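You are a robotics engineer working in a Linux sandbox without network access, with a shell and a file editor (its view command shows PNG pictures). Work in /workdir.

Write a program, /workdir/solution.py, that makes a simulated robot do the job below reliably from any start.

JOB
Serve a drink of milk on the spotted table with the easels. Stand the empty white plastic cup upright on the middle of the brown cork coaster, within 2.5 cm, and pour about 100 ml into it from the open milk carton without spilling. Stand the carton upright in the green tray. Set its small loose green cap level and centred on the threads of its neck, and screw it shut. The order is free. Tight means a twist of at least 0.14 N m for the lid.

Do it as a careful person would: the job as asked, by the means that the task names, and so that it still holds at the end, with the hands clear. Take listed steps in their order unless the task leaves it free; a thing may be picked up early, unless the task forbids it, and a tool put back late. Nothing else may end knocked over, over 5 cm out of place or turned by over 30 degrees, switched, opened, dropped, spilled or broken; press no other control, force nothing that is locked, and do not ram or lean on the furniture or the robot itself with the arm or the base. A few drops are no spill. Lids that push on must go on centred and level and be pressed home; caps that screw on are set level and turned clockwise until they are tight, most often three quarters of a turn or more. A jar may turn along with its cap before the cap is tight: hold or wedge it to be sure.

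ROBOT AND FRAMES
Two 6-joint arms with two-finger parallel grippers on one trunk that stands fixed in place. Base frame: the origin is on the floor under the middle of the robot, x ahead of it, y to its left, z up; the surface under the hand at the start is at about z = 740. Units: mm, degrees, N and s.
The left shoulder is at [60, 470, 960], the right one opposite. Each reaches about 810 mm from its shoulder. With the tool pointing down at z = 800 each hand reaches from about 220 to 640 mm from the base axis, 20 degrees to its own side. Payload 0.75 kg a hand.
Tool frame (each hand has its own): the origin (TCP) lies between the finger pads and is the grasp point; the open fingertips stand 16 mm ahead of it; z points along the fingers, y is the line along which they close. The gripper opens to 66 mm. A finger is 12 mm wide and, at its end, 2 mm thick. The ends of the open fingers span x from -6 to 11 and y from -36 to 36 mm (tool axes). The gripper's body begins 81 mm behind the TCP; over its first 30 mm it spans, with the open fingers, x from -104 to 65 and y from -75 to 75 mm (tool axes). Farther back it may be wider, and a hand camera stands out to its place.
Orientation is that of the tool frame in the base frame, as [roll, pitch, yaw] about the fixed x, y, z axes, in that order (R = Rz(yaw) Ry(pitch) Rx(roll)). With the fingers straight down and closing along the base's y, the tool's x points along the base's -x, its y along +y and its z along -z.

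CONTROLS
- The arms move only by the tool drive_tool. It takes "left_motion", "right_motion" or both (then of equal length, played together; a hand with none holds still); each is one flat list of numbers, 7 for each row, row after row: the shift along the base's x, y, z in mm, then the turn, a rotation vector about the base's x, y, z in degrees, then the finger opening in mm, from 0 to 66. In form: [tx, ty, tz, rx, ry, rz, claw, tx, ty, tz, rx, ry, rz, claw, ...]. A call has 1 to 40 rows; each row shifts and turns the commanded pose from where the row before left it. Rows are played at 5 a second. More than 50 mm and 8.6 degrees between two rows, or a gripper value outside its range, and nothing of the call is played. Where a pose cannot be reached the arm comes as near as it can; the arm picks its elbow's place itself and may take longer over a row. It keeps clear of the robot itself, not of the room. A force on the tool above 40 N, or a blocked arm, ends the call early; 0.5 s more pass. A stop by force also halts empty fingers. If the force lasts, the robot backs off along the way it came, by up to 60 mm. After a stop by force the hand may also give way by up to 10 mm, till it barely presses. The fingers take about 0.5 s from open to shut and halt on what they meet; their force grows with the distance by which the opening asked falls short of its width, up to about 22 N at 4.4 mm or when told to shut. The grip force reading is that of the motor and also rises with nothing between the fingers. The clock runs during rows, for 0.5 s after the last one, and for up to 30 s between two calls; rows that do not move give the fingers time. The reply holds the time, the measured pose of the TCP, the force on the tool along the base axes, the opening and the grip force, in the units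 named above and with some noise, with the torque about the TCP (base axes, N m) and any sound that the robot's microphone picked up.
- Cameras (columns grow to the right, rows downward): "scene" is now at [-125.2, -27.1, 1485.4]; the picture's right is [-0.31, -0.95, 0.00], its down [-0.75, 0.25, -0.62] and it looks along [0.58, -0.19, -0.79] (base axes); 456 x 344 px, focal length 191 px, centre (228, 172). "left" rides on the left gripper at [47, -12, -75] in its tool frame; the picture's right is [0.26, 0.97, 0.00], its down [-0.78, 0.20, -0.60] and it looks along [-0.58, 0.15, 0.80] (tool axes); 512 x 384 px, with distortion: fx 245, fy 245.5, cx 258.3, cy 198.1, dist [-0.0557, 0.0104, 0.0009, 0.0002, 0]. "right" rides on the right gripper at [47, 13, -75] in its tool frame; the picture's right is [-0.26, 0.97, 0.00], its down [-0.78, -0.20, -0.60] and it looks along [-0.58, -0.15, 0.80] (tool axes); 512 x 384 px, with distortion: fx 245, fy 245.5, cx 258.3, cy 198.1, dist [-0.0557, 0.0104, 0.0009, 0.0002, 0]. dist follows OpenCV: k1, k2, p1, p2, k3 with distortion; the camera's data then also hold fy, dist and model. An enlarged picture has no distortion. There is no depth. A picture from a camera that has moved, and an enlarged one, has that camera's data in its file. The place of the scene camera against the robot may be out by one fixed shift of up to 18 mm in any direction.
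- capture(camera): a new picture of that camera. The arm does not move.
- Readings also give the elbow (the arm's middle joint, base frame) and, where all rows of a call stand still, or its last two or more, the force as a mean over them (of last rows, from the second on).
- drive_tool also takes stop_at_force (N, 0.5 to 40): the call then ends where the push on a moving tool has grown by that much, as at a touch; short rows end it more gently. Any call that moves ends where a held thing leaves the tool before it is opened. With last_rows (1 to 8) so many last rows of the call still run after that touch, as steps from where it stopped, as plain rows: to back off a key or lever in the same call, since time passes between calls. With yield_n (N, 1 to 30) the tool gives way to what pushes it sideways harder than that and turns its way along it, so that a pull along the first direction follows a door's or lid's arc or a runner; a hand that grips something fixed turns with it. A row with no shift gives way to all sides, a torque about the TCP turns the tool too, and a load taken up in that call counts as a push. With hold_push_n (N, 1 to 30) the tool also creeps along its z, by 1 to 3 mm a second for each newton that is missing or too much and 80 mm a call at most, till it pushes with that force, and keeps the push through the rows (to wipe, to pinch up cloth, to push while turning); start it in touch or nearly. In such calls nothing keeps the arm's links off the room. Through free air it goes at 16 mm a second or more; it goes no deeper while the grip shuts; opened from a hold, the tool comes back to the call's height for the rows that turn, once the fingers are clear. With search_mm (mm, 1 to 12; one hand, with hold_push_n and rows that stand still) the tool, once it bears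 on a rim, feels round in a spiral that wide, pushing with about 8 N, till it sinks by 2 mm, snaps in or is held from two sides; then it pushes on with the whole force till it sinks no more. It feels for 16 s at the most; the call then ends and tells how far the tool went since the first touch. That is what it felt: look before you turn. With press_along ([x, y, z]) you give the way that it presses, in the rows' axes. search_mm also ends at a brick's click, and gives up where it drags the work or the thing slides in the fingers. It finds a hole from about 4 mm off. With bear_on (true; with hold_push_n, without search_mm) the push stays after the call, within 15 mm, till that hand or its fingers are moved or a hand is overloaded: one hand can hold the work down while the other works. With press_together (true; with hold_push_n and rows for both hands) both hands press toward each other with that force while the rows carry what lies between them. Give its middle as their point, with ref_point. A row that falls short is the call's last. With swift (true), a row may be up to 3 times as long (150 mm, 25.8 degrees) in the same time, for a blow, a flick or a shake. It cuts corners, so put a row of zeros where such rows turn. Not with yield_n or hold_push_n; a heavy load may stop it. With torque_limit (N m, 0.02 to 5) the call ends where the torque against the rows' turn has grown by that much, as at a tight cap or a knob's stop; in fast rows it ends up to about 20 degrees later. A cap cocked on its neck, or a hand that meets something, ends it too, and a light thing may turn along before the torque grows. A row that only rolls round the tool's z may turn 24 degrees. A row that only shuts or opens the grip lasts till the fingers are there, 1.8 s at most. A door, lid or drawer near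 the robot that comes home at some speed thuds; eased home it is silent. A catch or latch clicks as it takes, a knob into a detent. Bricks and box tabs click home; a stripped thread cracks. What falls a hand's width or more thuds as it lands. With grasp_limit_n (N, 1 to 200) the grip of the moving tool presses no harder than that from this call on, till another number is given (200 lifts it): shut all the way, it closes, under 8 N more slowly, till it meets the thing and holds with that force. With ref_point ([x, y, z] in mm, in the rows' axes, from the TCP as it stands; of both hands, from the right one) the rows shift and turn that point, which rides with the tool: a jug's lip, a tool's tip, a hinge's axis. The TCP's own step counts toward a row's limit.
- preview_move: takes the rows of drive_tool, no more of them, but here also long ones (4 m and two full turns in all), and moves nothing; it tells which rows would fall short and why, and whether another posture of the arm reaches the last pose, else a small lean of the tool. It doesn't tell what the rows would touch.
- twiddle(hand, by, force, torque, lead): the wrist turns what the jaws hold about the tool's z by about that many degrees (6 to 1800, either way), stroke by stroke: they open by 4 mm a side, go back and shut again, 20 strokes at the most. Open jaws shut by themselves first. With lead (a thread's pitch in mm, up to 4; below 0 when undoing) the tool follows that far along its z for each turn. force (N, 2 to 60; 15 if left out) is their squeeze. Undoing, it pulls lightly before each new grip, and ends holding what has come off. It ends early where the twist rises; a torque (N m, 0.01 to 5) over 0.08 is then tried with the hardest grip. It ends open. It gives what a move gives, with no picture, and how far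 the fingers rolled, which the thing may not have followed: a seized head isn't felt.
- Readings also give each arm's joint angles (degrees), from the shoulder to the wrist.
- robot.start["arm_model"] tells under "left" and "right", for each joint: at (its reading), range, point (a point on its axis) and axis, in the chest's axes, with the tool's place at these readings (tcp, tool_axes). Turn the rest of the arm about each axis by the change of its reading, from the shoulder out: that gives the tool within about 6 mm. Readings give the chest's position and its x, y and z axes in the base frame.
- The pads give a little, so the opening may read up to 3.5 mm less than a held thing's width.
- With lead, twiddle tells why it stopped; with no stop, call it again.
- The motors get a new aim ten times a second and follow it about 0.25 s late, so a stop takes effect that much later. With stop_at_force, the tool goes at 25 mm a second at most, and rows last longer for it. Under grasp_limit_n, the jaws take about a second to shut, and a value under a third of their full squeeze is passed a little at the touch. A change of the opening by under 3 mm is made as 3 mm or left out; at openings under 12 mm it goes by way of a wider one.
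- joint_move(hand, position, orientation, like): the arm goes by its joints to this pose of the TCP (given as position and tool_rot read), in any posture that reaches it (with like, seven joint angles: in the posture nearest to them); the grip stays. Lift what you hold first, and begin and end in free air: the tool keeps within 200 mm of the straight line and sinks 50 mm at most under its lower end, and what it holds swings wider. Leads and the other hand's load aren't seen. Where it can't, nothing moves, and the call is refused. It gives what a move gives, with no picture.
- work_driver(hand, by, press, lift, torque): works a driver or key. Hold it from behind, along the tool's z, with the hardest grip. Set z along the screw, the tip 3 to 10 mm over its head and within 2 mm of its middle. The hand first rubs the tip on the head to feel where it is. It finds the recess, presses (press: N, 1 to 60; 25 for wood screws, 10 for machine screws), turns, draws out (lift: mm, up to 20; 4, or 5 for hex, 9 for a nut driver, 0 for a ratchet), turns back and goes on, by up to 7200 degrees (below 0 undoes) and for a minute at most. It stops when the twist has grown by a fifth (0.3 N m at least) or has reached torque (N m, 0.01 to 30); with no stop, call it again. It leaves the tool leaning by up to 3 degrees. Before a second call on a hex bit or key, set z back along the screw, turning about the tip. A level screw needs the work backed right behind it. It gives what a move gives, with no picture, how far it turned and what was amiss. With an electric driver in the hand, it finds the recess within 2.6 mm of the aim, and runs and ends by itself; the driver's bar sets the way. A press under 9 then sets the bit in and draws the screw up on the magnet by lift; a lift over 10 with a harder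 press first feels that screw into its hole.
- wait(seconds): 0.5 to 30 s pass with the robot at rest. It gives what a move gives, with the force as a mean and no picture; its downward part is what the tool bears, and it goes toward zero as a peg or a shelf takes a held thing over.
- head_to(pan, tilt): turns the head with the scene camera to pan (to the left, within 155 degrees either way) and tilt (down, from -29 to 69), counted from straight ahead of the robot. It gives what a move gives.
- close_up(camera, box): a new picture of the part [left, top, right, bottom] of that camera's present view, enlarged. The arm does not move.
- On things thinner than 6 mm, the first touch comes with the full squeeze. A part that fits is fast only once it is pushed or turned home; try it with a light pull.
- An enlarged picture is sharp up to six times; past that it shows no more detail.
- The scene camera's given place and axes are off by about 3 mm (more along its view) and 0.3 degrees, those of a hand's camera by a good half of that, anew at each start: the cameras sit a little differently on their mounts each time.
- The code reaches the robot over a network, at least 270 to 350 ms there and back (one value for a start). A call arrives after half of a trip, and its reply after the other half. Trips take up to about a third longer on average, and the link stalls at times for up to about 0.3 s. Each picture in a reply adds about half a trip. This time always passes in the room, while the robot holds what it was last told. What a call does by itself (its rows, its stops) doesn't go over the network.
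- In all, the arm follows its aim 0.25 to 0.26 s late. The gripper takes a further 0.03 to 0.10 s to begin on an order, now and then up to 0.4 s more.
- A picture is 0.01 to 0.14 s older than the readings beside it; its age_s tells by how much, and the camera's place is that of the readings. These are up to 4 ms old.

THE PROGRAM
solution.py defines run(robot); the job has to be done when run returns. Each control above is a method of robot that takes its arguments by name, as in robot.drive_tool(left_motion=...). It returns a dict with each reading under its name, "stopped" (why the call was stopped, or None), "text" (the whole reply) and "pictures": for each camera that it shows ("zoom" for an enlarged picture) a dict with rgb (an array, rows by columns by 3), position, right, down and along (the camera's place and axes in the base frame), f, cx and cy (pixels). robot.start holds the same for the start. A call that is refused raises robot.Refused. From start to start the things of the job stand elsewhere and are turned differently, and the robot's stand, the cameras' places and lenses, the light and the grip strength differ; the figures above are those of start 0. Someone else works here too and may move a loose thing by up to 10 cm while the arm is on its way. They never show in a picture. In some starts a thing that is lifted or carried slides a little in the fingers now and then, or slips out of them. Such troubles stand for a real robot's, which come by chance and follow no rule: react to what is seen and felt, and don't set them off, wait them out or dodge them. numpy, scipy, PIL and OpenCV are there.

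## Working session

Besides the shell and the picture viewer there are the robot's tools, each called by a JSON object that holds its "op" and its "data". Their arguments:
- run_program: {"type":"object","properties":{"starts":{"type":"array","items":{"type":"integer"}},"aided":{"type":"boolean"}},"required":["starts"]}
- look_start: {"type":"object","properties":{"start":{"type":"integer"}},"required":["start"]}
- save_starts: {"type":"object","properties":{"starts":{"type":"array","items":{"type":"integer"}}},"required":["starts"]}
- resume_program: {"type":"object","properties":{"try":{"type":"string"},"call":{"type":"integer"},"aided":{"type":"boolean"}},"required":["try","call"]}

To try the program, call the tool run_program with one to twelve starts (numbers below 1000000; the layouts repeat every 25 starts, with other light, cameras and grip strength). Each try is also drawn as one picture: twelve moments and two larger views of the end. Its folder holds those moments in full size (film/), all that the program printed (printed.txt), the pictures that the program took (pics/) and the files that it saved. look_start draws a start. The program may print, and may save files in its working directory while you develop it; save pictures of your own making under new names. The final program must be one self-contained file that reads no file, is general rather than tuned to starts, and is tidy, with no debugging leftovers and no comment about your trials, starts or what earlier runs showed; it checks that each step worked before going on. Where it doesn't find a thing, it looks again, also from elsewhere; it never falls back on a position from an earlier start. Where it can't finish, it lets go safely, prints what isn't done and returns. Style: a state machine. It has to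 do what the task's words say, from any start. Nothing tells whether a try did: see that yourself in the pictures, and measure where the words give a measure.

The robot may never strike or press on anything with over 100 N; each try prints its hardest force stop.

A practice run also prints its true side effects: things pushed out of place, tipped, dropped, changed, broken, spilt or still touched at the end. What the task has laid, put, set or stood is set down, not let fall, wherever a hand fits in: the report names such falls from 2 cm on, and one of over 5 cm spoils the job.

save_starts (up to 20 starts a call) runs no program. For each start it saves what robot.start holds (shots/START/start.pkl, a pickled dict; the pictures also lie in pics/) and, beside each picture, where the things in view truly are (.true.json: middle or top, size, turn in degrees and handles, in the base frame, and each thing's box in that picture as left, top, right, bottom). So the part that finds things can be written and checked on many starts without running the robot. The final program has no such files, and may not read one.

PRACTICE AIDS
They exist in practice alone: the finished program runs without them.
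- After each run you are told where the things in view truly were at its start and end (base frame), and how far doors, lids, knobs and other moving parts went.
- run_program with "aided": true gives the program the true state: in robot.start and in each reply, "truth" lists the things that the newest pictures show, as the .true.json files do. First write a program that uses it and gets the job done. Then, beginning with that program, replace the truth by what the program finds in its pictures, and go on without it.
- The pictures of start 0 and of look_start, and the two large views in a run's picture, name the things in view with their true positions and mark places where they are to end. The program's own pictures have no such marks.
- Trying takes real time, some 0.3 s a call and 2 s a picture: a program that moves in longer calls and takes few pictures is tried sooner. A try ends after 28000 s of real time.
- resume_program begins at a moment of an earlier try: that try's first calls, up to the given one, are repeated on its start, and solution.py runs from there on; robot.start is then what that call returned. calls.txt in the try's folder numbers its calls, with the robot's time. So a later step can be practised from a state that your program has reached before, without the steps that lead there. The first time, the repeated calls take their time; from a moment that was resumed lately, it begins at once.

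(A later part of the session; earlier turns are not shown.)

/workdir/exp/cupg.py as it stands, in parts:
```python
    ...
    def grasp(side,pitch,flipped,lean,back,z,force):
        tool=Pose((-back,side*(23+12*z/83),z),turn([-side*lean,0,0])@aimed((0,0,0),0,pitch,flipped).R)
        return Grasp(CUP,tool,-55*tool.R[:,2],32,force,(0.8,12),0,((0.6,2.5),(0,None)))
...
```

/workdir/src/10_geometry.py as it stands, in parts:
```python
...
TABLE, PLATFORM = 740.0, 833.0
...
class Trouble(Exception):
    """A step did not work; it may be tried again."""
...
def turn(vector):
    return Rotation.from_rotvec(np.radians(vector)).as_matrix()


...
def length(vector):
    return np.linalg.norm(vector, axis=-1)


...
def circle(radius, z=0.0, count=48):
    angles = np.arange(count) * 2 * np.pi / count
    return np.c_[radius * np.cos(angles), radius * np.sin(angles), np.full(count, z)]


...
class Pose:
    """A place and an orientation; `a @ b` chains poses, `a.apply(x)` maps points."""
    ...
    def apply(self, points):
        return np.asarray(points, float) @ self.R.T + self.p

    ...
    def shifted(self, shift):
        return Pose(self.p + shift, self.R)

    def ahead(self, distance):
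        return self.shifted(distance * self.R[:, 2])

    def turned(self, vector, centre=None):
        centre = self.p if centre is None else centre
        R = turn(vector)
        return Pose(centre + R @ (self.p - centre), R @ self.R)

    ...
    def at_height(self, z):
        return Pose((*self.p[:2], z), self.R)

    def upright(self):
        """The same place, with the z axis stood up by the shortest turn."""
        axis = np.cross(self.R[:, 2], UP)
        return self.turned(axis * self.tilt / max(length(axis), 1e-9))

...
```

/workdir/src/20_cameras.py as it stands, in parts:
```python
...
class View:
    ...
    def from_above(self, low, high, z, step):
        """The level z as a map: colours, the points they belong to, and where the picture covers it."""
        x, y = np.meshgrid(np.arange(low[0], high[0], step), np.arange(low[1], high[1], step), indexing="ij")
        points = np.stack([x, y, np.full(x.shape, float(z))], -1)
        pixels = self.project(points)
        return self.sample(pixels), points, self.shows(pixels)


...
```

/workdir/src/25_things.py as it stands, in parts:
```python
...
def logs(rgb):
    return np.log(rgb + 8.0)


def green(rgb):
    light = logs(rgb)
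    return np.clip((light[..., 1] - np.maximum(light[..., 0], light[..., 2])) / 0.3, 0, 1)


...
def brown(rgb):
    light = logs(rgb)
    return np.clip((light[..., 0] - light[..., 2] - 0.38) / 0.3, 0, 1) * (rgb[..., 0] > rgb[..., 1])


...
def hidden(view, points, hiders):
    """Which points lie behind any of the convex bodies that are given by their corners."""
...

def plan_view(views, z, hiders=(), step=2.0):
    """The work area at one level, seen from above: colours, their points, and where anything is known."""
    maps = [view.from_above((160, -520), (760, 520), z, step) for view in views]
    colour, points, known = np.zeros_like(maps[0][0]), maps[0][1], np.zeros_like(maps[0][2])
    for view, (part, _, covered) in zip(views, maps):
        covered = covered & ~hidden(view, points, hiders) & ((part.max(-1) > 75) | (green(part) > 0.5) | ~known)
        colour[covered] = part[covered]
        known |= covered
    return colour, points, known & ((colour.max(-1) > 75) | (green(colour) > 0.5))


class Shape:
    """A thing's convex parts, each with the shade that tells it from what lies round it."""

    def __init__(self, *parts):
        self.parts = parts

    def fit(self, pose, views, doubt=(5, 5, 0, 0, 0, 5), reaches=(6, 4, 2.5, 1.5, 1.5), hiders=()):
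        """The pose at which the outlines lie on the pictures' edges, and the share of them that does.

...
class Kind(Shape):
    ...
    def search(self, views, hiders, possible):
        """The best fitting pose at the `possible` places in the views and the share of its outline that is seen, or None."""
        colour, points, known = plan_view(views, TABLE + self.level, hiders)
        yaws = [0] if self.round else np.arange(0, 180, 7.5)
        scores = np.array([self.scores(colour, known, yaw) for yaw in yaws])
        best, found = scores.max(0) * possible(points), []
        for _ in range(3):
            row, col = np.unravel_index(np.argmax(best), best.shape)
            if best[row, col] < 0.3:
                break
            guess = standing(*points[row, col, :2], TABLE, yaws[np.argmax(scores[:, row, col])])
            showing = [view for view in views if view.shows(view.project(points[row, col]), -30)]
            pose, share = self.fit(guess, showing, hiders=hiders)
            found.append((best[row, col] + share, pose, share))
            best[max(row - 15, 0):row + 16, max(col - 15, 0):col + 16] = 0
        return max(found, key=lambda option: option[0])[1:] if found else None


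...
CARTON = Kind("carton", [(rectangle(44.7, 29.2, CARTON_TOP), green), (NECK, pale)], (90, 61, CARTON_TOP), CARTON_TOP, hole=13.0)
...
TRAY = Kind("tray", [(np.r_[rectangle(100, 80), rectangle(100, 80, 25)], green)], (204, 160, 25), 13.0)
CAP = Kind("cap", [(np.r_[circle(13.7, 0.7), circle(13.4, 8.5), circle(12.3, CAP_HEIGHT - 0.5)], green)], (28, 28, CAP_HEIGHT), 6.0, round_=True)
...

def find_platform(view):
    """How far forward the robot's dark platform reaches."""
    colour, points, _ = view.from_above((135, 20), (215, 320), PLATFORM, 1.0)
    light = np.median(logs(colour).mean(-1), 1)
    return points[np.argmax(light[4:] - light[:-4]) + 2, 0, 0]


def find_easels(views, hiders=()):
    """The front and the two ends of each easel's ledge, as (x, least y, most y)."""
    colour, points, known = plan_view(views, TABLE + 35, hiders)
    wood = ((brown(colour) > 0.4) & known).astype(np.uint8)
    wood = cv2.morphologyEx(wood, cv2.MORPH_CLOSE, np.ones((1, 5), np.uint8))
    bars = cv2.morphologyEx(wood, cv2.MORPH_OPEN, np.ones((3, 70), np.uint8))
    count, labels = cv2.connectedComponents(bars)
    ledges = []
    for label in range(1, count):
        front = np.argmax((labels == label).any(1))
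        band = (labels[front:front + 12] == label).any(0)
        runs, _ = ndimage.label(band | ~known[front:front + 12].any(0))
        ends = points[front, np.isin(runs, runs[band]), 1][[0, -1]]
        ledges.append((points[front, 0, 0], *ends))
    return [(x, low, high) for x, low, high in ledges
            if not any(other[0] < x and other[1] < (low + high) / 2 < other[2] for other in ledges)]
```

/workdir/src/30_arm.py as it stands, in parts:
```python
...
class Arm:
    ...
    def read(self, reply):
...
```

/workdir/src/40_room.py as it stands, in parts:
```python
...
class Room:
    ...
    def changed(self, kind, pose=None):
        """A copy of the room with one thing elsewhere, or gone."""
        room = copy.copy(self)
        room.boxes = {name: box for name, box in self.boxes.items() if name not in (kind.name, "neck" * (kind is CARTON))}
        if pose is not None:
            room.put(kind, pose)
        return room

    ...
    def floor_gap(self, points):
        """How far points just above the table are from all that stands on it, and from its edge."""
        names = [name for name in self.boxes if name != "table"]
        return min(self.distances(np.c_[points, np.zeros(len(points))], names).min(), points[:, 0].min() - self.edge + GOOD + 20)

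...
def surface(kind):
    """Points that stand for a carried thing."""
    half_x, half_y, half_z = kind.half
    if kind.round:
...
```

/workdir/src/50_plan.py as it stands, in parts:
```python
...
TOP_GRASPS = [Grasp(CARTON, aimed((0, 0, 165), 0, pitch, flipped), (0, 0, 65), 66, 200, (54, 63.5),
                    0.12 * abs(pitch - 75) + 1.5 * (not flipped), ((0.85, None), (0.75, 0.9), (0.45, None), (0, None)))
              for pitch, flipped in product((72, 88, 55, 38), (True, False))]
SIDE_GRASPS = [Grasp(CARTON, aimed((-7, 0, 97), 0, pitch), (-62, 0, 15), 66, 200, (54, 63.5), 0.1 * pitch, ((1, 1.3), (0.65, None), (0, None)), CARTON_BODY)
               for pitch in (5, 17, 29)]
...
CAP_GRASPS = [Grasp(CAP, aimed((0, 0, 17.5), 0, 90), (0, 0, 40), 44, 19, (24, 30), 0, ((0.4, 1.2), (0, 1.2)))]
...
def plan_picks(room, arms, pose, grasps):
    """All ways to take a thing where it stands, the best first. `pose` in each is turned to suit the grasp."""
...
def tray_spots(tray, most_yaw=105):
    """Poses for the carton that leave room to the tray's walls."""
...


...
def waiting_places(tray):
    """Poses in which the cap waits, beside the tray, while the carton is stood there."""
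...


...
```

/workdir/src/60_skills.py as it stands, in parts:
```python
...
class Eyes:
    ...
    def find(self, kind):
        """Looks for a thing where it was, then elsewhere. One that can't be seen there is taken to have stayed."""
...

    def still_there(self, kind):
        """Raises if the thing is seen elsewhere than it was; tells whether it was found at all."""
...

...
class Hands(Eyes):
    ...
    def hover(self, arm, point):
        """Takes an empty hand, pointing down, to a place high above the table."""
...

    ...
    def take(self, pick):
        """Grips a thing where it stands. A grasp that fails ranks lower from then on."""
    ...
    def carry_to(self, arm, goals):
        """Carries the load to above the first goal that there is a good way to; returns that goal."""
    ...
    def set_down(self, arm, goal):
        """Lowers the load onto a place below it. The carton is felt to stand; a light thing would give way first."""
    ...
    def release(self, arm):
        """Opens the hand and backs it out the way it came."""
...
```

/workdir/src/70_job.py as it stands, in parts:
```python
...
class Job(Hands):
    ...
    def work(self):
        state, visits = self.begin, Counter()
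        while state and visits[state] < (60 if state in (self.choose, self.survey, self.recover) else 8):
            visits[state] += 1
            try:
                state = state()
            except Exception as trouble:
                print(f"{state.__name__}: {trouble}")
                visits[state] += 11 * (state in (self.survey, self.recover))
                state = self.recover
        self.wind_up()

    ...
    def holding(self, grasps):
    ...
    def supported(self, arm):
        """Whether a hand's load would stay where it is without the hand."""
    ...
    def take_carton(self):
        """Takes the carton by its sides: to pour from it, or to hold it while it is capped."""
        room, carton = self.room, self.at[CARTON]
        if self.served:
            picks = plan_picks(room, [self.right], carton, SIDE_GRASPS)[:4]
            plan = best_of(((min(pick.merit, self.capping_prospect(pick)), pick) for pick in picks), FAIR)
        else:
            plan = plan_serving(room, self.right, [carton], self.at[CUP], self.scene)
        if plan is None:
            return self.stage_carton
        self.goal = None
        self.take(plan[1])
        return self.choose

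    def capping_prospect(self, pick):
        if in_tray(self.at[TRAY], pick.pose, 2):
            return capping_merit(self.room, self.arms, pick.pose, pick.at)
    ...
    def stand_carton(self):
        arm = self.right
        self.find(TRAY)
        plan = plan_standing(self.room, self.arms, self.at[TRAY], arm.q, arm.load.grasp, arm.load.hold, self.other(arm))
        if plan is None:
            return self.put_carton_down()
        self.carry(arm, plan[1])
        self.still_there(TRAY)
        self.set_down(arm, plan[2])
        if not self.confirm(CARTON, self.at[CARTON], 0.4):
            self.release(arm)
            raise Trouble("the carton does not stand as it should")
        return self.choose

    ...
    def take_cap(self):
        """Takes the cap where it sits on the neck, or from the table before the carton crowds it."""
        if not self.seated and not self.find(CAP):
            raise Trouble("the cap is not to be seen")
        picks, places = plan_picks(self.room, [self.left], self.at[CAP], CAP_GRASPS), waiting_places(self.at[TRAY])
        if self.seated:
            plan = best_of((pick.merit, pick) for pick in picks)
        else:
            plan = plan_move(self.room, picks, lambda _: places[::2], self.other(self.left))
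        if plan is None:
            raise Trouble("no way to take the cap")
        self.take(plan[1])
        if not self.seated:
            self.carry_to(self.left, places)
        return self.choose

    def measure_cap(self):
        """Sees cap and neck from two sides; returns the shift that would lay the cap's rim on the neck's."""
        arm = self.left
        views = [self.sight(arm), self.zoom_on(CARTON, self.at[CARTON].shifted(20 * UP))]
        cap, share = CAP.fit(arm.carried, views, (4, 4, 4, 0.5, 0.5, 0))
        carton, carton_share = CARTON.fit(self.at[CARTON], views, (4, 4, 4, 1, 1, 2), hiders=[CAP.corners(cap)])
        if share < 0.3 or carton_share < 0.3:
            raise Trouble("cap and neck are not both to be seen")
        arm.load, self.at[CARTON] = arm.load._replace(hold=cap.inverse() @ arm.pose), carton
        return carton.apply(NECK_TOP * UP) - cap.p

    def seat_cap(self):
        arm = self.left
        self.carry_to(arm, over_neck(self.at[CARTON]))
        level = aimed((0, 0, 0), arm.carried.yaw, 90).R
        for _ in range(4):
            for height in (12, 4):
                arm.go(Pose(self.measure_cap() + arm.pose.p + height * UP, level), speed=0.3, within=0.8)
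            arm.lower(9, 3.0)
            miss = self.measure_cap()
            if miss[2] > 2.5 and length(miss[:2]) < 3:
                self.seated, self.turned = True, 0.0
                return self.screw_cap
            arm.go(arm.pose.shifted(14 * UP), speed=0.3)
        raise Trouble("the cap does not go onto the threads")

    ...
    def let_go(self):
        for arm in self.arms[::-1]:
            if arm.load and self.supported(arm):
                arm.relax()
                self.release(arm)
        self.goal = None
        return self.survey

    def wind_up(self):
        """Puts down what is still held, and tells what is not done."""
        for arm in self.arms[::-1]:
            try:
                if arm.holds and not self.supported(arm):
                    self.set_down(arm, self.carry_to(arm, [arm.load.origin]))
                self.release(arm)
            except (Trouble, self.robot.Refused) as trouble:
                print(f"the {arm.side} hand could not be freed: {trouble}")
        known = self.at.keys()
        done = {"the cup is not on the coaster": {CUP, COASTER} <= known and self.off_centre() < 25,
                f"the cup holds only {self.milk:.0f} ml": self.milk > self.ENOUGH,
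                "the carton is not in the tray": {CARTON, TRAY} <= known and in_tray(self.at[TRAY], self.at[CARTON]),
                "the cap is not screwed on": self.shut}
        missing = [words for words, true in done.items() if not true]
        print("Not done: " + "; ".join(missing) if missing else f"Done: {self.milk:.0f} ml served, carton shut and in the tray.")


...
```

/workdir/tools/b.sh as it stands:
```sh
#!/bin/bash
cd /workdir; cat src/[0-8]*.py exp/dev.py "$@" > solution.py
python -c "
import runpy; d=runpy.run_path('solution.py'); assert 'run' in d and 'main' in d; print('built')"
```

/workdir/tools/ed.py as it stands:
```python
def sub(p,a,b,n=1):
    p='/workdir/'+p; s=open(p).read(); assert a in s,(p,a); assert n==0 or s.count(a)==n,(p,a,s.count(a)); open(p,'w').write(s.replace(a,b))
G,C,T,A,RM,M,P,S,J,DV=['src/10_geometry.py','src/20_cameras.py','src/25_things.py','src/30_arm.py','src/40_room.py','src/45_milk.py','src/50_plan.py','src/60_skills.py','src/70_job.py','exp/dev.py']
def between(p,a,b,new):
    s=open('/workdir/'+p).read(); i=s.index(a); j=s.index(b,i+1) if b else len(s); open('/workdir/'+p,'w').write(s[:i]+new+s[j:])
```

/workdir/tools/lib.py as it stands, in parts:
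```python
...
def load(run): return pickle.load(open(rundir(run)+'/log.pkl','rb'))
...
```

View /workdir/view/a.png

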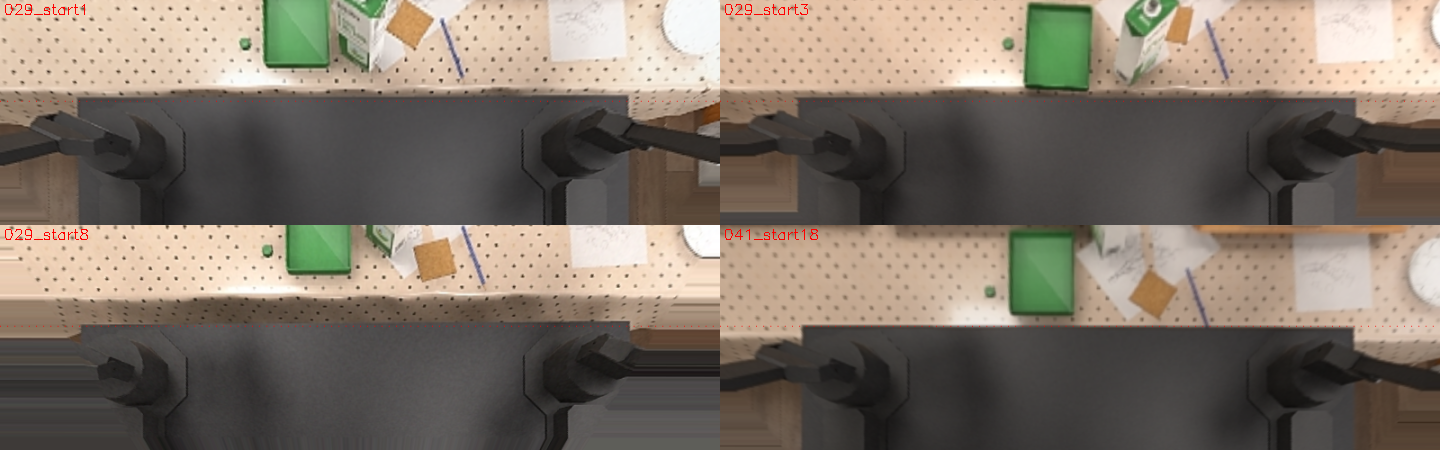

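```bash
cd /workdir; cat > /tmp/e1.py <<'E'
exec(open('/workdir/tools/ed.py').read())
between(T,'def find_platform(','def find_easels(','''def find_platform(view):
    """How far forward the robot's plain platform reaches."""
    colour, points, _ = view.from_above((148, 20), (205, 320), PLATFORM, 1.0)
    light = np.median(logs(colour), 1)
    changes = length(light[4:] - light[:-4]) > 0.1
    return points[np.argmax(changes) + 4, 0, 0] if changes.any() else points[-1, 0, 0]


''')
between(T,'def plan_view(','class Shape','''def plan_view(views, z, hiders=(), step=2.0):
    """The work area at one level, seen from above: colours, their points, and where anything is known."""
    maps = [view.from_above((160, -520), (760, 520), z, step) for view in views]
    colour, points, known = np.zeros_like(maps[0][0]), maps[0][1], np.zeros_like(maps[0][2])
    for view, (part, _, covered) in zip(views, maps):
        covered = covered & ~hidden(view, points, hiders)
        colour[covered] = part[covered]
        known |= covered
    return colour, points, known


''')
sub(T,'''    wood = ((brown(colour)''','''    known &= (colour.max(-1) > 75) | (green(colour) > 0.5)
    wood = ((brown(colour)''')
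sub(T,'best[max(row - 15, 0):row + 16, max(col - 15, 0):col + 16] = 0','best[max(row - 10, 0):row + 11, max(col - 10, 0):col + 11] = 0')
E
python /tmp/e1.py; python tools/bg.py 029 033 039 041 043
```

```text
029_start1 off [-1.22 12.97] front-off 179.2  tray [ 3. -1.] 0.58 coaster [ 0. -2.] 0.97 cap [ 1. -1.] 0.95 cup [ 2. -1.] 0.93
029_start12 off [7.17 5.12] front-off 177.8  tray [3. 1.] 0.49 coaster [ 0. -1.] 0.97 cap [ 0. -1.] 0.95 cup [ 2. -1.] 0.83
029_start15 off [-5.14  4.75] front-off 178.1  tray [ 1. -1.] 0.41 coaster [ 1. -2.] 0.96 cap [ 1. -1.] 0.93 cup [ 2. -2.] 0.92
029_start2 off [ -5.55 -10.74] front-off 176.5  tray [-0. -0.] 0.54 coaster [ 0. -1.] 0.94 cap [ 0. -0.] 0.76 cup [ 1. -1.] 0.85
029_start3 off [-2.83  8.75] front-off 177.8  tray [-2.  0.] 0.72 coaster [182. 213.] 0.47 cap [0. 0.] 0.95 cup [ 1. -0.] 0.69
029_start8 off [3.3  9.87] front-off 177.7  tray [ 2. -0.] 0.71 coaster [-0. -1.] 0.99 cap [ 0. -0.] 0.97 cup [ 1. -1.] 0.97
033_start1 off [-1.16 12.99] front-off 178.2  tray [ 3. -1.] 0.64 coaster [ 0. -2.] 0.97 cap [ 1. -1.] 0.95 cup [ 2. -1.] 0.95
033_start10 off [ 1.25 -4.29] front-off 176.8  tray [2. 1.] 0.63 coaster [0. 1.] 0.97 cap [0. 1.] 0.95 cup [2. 1.] 0.72
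033_start15 off [-5.18  4.75] front-off 178.2  tray [3. 0.] 0.46 coaster [ 1. -2.] 0.96 cap [ 1. -1.] 0.93 cup [ 2. -2.] 0.92
033_start4 off [-7.79  3.53] front-off 177.8  tray [ 2. -1.] 0.50 coaster [-1. -0.] 0.89 cap [-1. -0.] 0.93 cup [ 1. -1.] 0.93
033_start5 off [ 2.65 10.66] front-off 176.3  tray [-1.  1.] 0.68 coaster [-0. -0.] 0.95 cap [-1.  0.] 1.00 cup [ 1. -0.] 0.80
033_start7 off [-2.45  9.04] front-off 176.5  tray [ 2. -1.] 0.68 coaster [-0. -1.] 0.96 cap [ 0. -1.] 0.93 cup [ 1. -1.] 0.80
039_start11 off [-13.27  -5.  ] front-off 178.3  tray [-0.  0.] 0.67 coaster [175. 246.] 0.38 cap [0. 0.] 0.91 cup [ 1. -0.] 0.95
039_start13 off [-6.47 -8.86] front-off 176.5  tray [1. 0.] 0.67 coaster [-1. -0.] 0.95 cap [-1.  0.] 0.91 cup [ 1. -1.] 0.88
039_start14 off [16.08 -3.52] front-off 176.9  tray [-2.  1.] 0.70 coaster [-1. -0.] 0.92 cap [-0.  1.] 1.00 cup [1. 1.] 0.36
039_start20 off [7.64 0.98] front-off 175.4  tray [2. 2.] 0.55 coaster [-0. -0.] 1.00 cap [-0.  0.] 0.95 cup [ 10. 534.] 0.33
039_start23 off [-2.18 -6.81] front-off 177.2  tray [1. 0.] 0.57 coaster [-1. -0.] 0.97 cap [-1.  0.] 0.93 cup [ 1. -1.] 0.96
039_start6 off [-5.24  4.48] front-off 176.2  tray [2. 0.] 0.64 coaster [-0. -1.] 0.97 cap [ 0. -0.] 0.93 cup [ 1. -1.] 0.98
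041_start13 off [-6.36 -8.76] front-off 175.4  tray [-1.  1.] 0.56 coaster [-1. -0.] 0.95 cap [-1.  0.] 0.93 cup [ 1. -1.] 0.90
041_start14 off [16.07 -3.51] front-off 176.9  tray [-2.  1.] 0.69 coaster [-1. -0.] 0.92 cap [-0.  1.] 1.00 cup [1. 1.] 0.36
041_start17 off [-7.13 -0.65] front-off 176.1  tray [ 2. -0.] 0.50 coaster [-1. -0.] 0.96 cap [-0.  0.] 0.98 cup [ 1. -0.] 0.97
041_start18 off [-9.26  2.75] front-off 176.3  tray [2. 0.] 0.71 coaster [-1. -0.] 0.89 cap [-0.  0.] 0.94 cup [ 1. -0.] 0.95
041_start19 off [ 6.72 -3.34] front-off 178.3  tray [0. 1.] 0.74 coaster [0. 0.] 0.97 cap [1. 1.] 0.95 cup [2. 0.] 0.94
041_start21 off [7.37 4.84] front-off 176.6  tray [2. 0.] 0.67 coaster [-1. -0.] 1.00 cap [-0.  0.] 0.93 cup [2. 0.] 0.93
041_start22 off [-1.07 -6.14] front-off 176.1  tray [2. 0.] 0.64 coaster [113. 193.] 0.38 cap [-0.  0.] 0.93 cup [ 1. -0.] 0.92
041_start24 off [-9.75  5.52] front-off 176.8  tray [-1.  1.] 0.64 coaster [0. 1.] 0.99 cap [0. 1.] 1.00 cup [1. 0.] 0.94
043_start14 off [16.03 -3.48] front-off 177.0  tray [-0.  1.] 0.68 coaster [-0.  0.] 0.96 cap [-0.  1.] 1.00 cup [1. 1.] 0.43
043_start24 off [-9.64  5.47] front-off 175.6  tray [-1.  1.] 0.64 coaster [-0.  1.] 0.99 cap [-0.  1.] 1.00 cup [1. 0.] 0.95
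```

```bash
cd /workdir; cat > /tmp/e1.py <<'E'
exec(open('/workdir/tools/ed.py').read())
sub(J,'''        arm = self.right
        self.find(TRAY)
        plan = plan_standing''','''        arm = self.right
        if self.left.load:
            self.carry_to(self.left, waiting_places(self.at[TRAY]))
        self.find(TRAY)
        plan = plan_standing''')
sub(J,'''        picks, places = plan_picks(self.room, [self.left], self.at[CAP], CAP_GRASPS), waiting_places(self.at[TRAY])
''','''        picks = plan_picks(self.room, [self.left], self.at[CAP], CAP_GRASPS)
''')
sub(J,'lambda _: places[::2]','lambda _: waiting_places(self.at[TRAY])[::2]')
sub(J,'''        self.take(plan[1])
        if not self.seated:
            self.carry_to(self.left, places)
        return self.choose
''','''        self.take(plan[1])
        return self.choose
''')
sub(J,'''        if share < 0.3 or carton_share < 0.3:
            raise''','''        if share < 0.3 or carton_share < 0.3:
            del self.at[CARTON]
            raise''')
sub(J,'''    def seat_cap(self):
        arm''','''    def seat_cap(self):
        """Lays the cap on the threads. Where that fails, the carton's place is given up, and it is stood anew."""
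        arm''')
sub(J,'''        raise Trouble("the cap does not go onto the threads")''','''        del self.at[CARTON]
        raise Trouble("the cap does not go onto the threads")''')
between(J,'        for arm in self.arms[::-1]:\n            try:','        known = self.at.keys()','''        for arm in sorted(self.arms, key=lambda arm: arm.holds and not self.supported(arm)):
            try:
                if arm.holds and not self.supported(arm):
                    self.set_down(arm, self.carry_to(arm, self.places_to_leave(arm.load)))
                self.release(arm)
                self.hover(arm, self.PARKING[arm.side])
            except (Trouble, self.robot.Refused) as trouble:
                print(f"the {arm.side} hand could not be freed: {trouble}")
''')
sub(J,'''    def wind_up(self):''','''    def places_to_leave(self, load):
        """Free places for a load: where it came from, in the tray, or on the table round the former."""
        kind, room = load.grasp.kind, self.room.changed(load.grasp.kind)
        round_about = [Pose(load.origin.p + shift, load.origin.R).at_height(TABLE) for shift in circle(90, 0, 8)]
        in_the_tray = islice(tray_spots(self.at[TRAY], 360), 0, None, 13) if kind is CARTON and TRAY in self.at else ()
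        return [load.origin] + [place for place in (*in_the_tray, *round_about) if room.floor_gap(place.apply(surface(kind))) > 4]

    def wind_up(self):''')
E
python /tmp/e1.py; sed -n 40,140p src/10_geometry.py; grep -n "def set_carton" -A12 src/70_job.py
```

```text
    c, s = np.cos(np.radians(angle)), np.sin(np.radians(angle))
    return np.array([[c, -s, 0.0], [s, c, 0.0], [0.0, 0.0, 1.0]])


def about_y(angle):
    c, s = np.cos(np.radians(angle)), np.sin(np.radians(angle))
    return np.array([[c, 0.0, s], [0.0, 1.0, 0.0], [-s, 0.0, c]])


def wrap(angle, period=360.0):
    return (angle + period / 2) % period - period / 2


def length(vector):
    return np.linalg.norm(vector, axis=-1)


def unit(vector):
    return vector / length(vector)[..., None]


def heading_of(vector):
    return np.degrees(np.arctan2(vector[1], vector[0]))


def circle(radius, z=0.0, count=48):
    angles = np.arange(count) * 2 * np.pi / count
    return np.c_[radius * np.cos(angles), radius * np.sin(angles), np.full(count, z)]


def rectangle(half_x, half_y, z=0.0):
    return np.array([[half_x, half_y, z], [-half_x, half_y, z], [-half_x, -half_y, z], [half_x, -half_y, z]])


class Pose:
    """A place and an orientation; `a @ b` chains poses, `a.apply(x)` maps points."""

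    def __init__(self, p=(0.0, 0.0, 0.0), R=np.eye(3)):
        self.p, self.R = np.array(p, float), np.array(R, float)

    def __matmul__(self, other):
        return Pose(self.apply(other.p), self.R @ other.R)

    def apply(self, points):
        return np.asarray(points, float) @ self.R.T + self.p

    def local(self, points):
        return (np.asarray(points, float) - self.p) @ self.R

    def inverse(self):
        return Pose(-self.p @ self.R, self.R.T)

    def shifted(self, shift):
        return Pose(self.p + shift, self.R)

    def ahead(self, distance):
        return self.shifted(distance * self.R[:, 2])

    def turned(self, vector, centre=None):
        centre = self.p if centre is None else centre
        R = turn(vector)
        return Pose(centre + R @ (self.p - centre), R @ self.R)

    def towards(self, other, part):
        return Pose(self.p + part * (other.p - self.p), turn(part * turn_of(other.R @ self.R.T)) @ self.R)

    def gap(self, other):
        """Shift and turn that lead to the other pose."""
        return np.r_[other.p - self.p, turn_of(other.R @ self.R.T)]

    def at_height(self, z):
        return Pose((*self.p[:2], z), self.R)

    def upright(self):
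        """The same place, with the z axis stood up by the shortest turn."""
        axis = np.cross(self.R[:, 2], UP)
        return self.turned(axis * self.tilt / max(length(axis), 1e-9))

    @property
    def yaw(self):
        return heading_of(self.R[:, 0])

    @property
    def tilt(self):
        return np.degrees(np.arccos(np.clip(self.R[2, 2], -1, 1)))


def standing(x, y, z, yaw=0.0):
    return Pose((x, y, z), about_z(yaw))


def aimed(point, heading, pitch, flipped=False):
    """Tool pose pointing along `heading`, `pitch` below the level; flipped has the camera on top."""
    return Pose(point, about_z(heading) @ about_y(90 + pitch) @ about_z(180 * flipped))

154:    def set_carton(self):
155-        """Sets the carton down at its goal; without one, where it came from; failing that, in the tray."""
156-        arm, room = self.holding(TOP_GRASPS + SIDE_GRASPS), self.room.changed(CARTON)
157-        goals = [self.goal or arm.load.origin, *islice(tray_spots(self.at[TRAY], 360), 0, None, 13)]
158-        goal = self.carry_to(arm, [goal for goal in goals if room.floor_gap(goal.apply(surface(CARTON))) > 4])
159-        self.still_there(TRAY)
160-        self.set_down(arm, goal)
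161-        self.staged = True
162-        return self.let_go
163-
164-    # ---- the cup
165-
166-    def cup_goals(self, cup):
```

```bash
cd /workdir; cat > /tmp/e1.py <<'E'
exec(open('/workdir/tools/ed.py').read())
between(J,'    def places_to_leave(','    def wind_up(','')
sub(J,'self.places_to_leave(arm.load)','self.free_places(arm.load)')
sub(J,'except (Trouble, self.robot.Refused) as trouble:','except Exception as trouble:')
between(J,'    def set_carton(self):','        self.still_there(TRAY)','''    def free_places(self, load, goal=None):
        """Where a load can be put: at its goal or else where it came from; failing that, in the tray or near by."""
        kind, room = load.grasp.kind, self.room.changed(load.grasp.kind)
        places = [goal or load.origin, *islice(tray_spots(self.at[TRAY], 360), 0, None, 13),
                  *(load.origin.shifted(shift).at_height(TABLE) for shift in circle(90, 0, 8))]
        return [place for place in places if room.floor_gap(place.apply(surface(kind))) > 4]

    def set_carton(self):
        arm = self.holding(TOP_GRASPS + SIDE_GRASPS)
        goal = self.carry_to(arm, self.free_places(arm.load, self.goal))
''')
between(G,'    def ahead(','    def turned(','')
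between(G,'    def upright(','    @property\n    def yaw','')
sub(G,'''    def turned(self, vector, centre=None):
        centre = self.p if centre is None else centre
        R = turn(vector)
        return Pose(centre + R @ (self.p - centre), R @ self.R)
''','''    def turned(self, vector):
        return Pose(self.p, turn(vector) @ self.R)
''')
E
python /tmp/e1.py; grep -n "turned(\|\.ahead\|upright()\|wrap(.*,.*[0-9]))" src/*.py exp/dev.py | cut -c1-170; tools/b.sh
```

```text
src/10_geometry.py:95:    def turned(self, vector):
src/25_things.py:117:            pose = pose.shifted(change[:3]).turned(change[3:])
src/30_arm.py:335:        self.command = self.command.turned(count * step)
built
```

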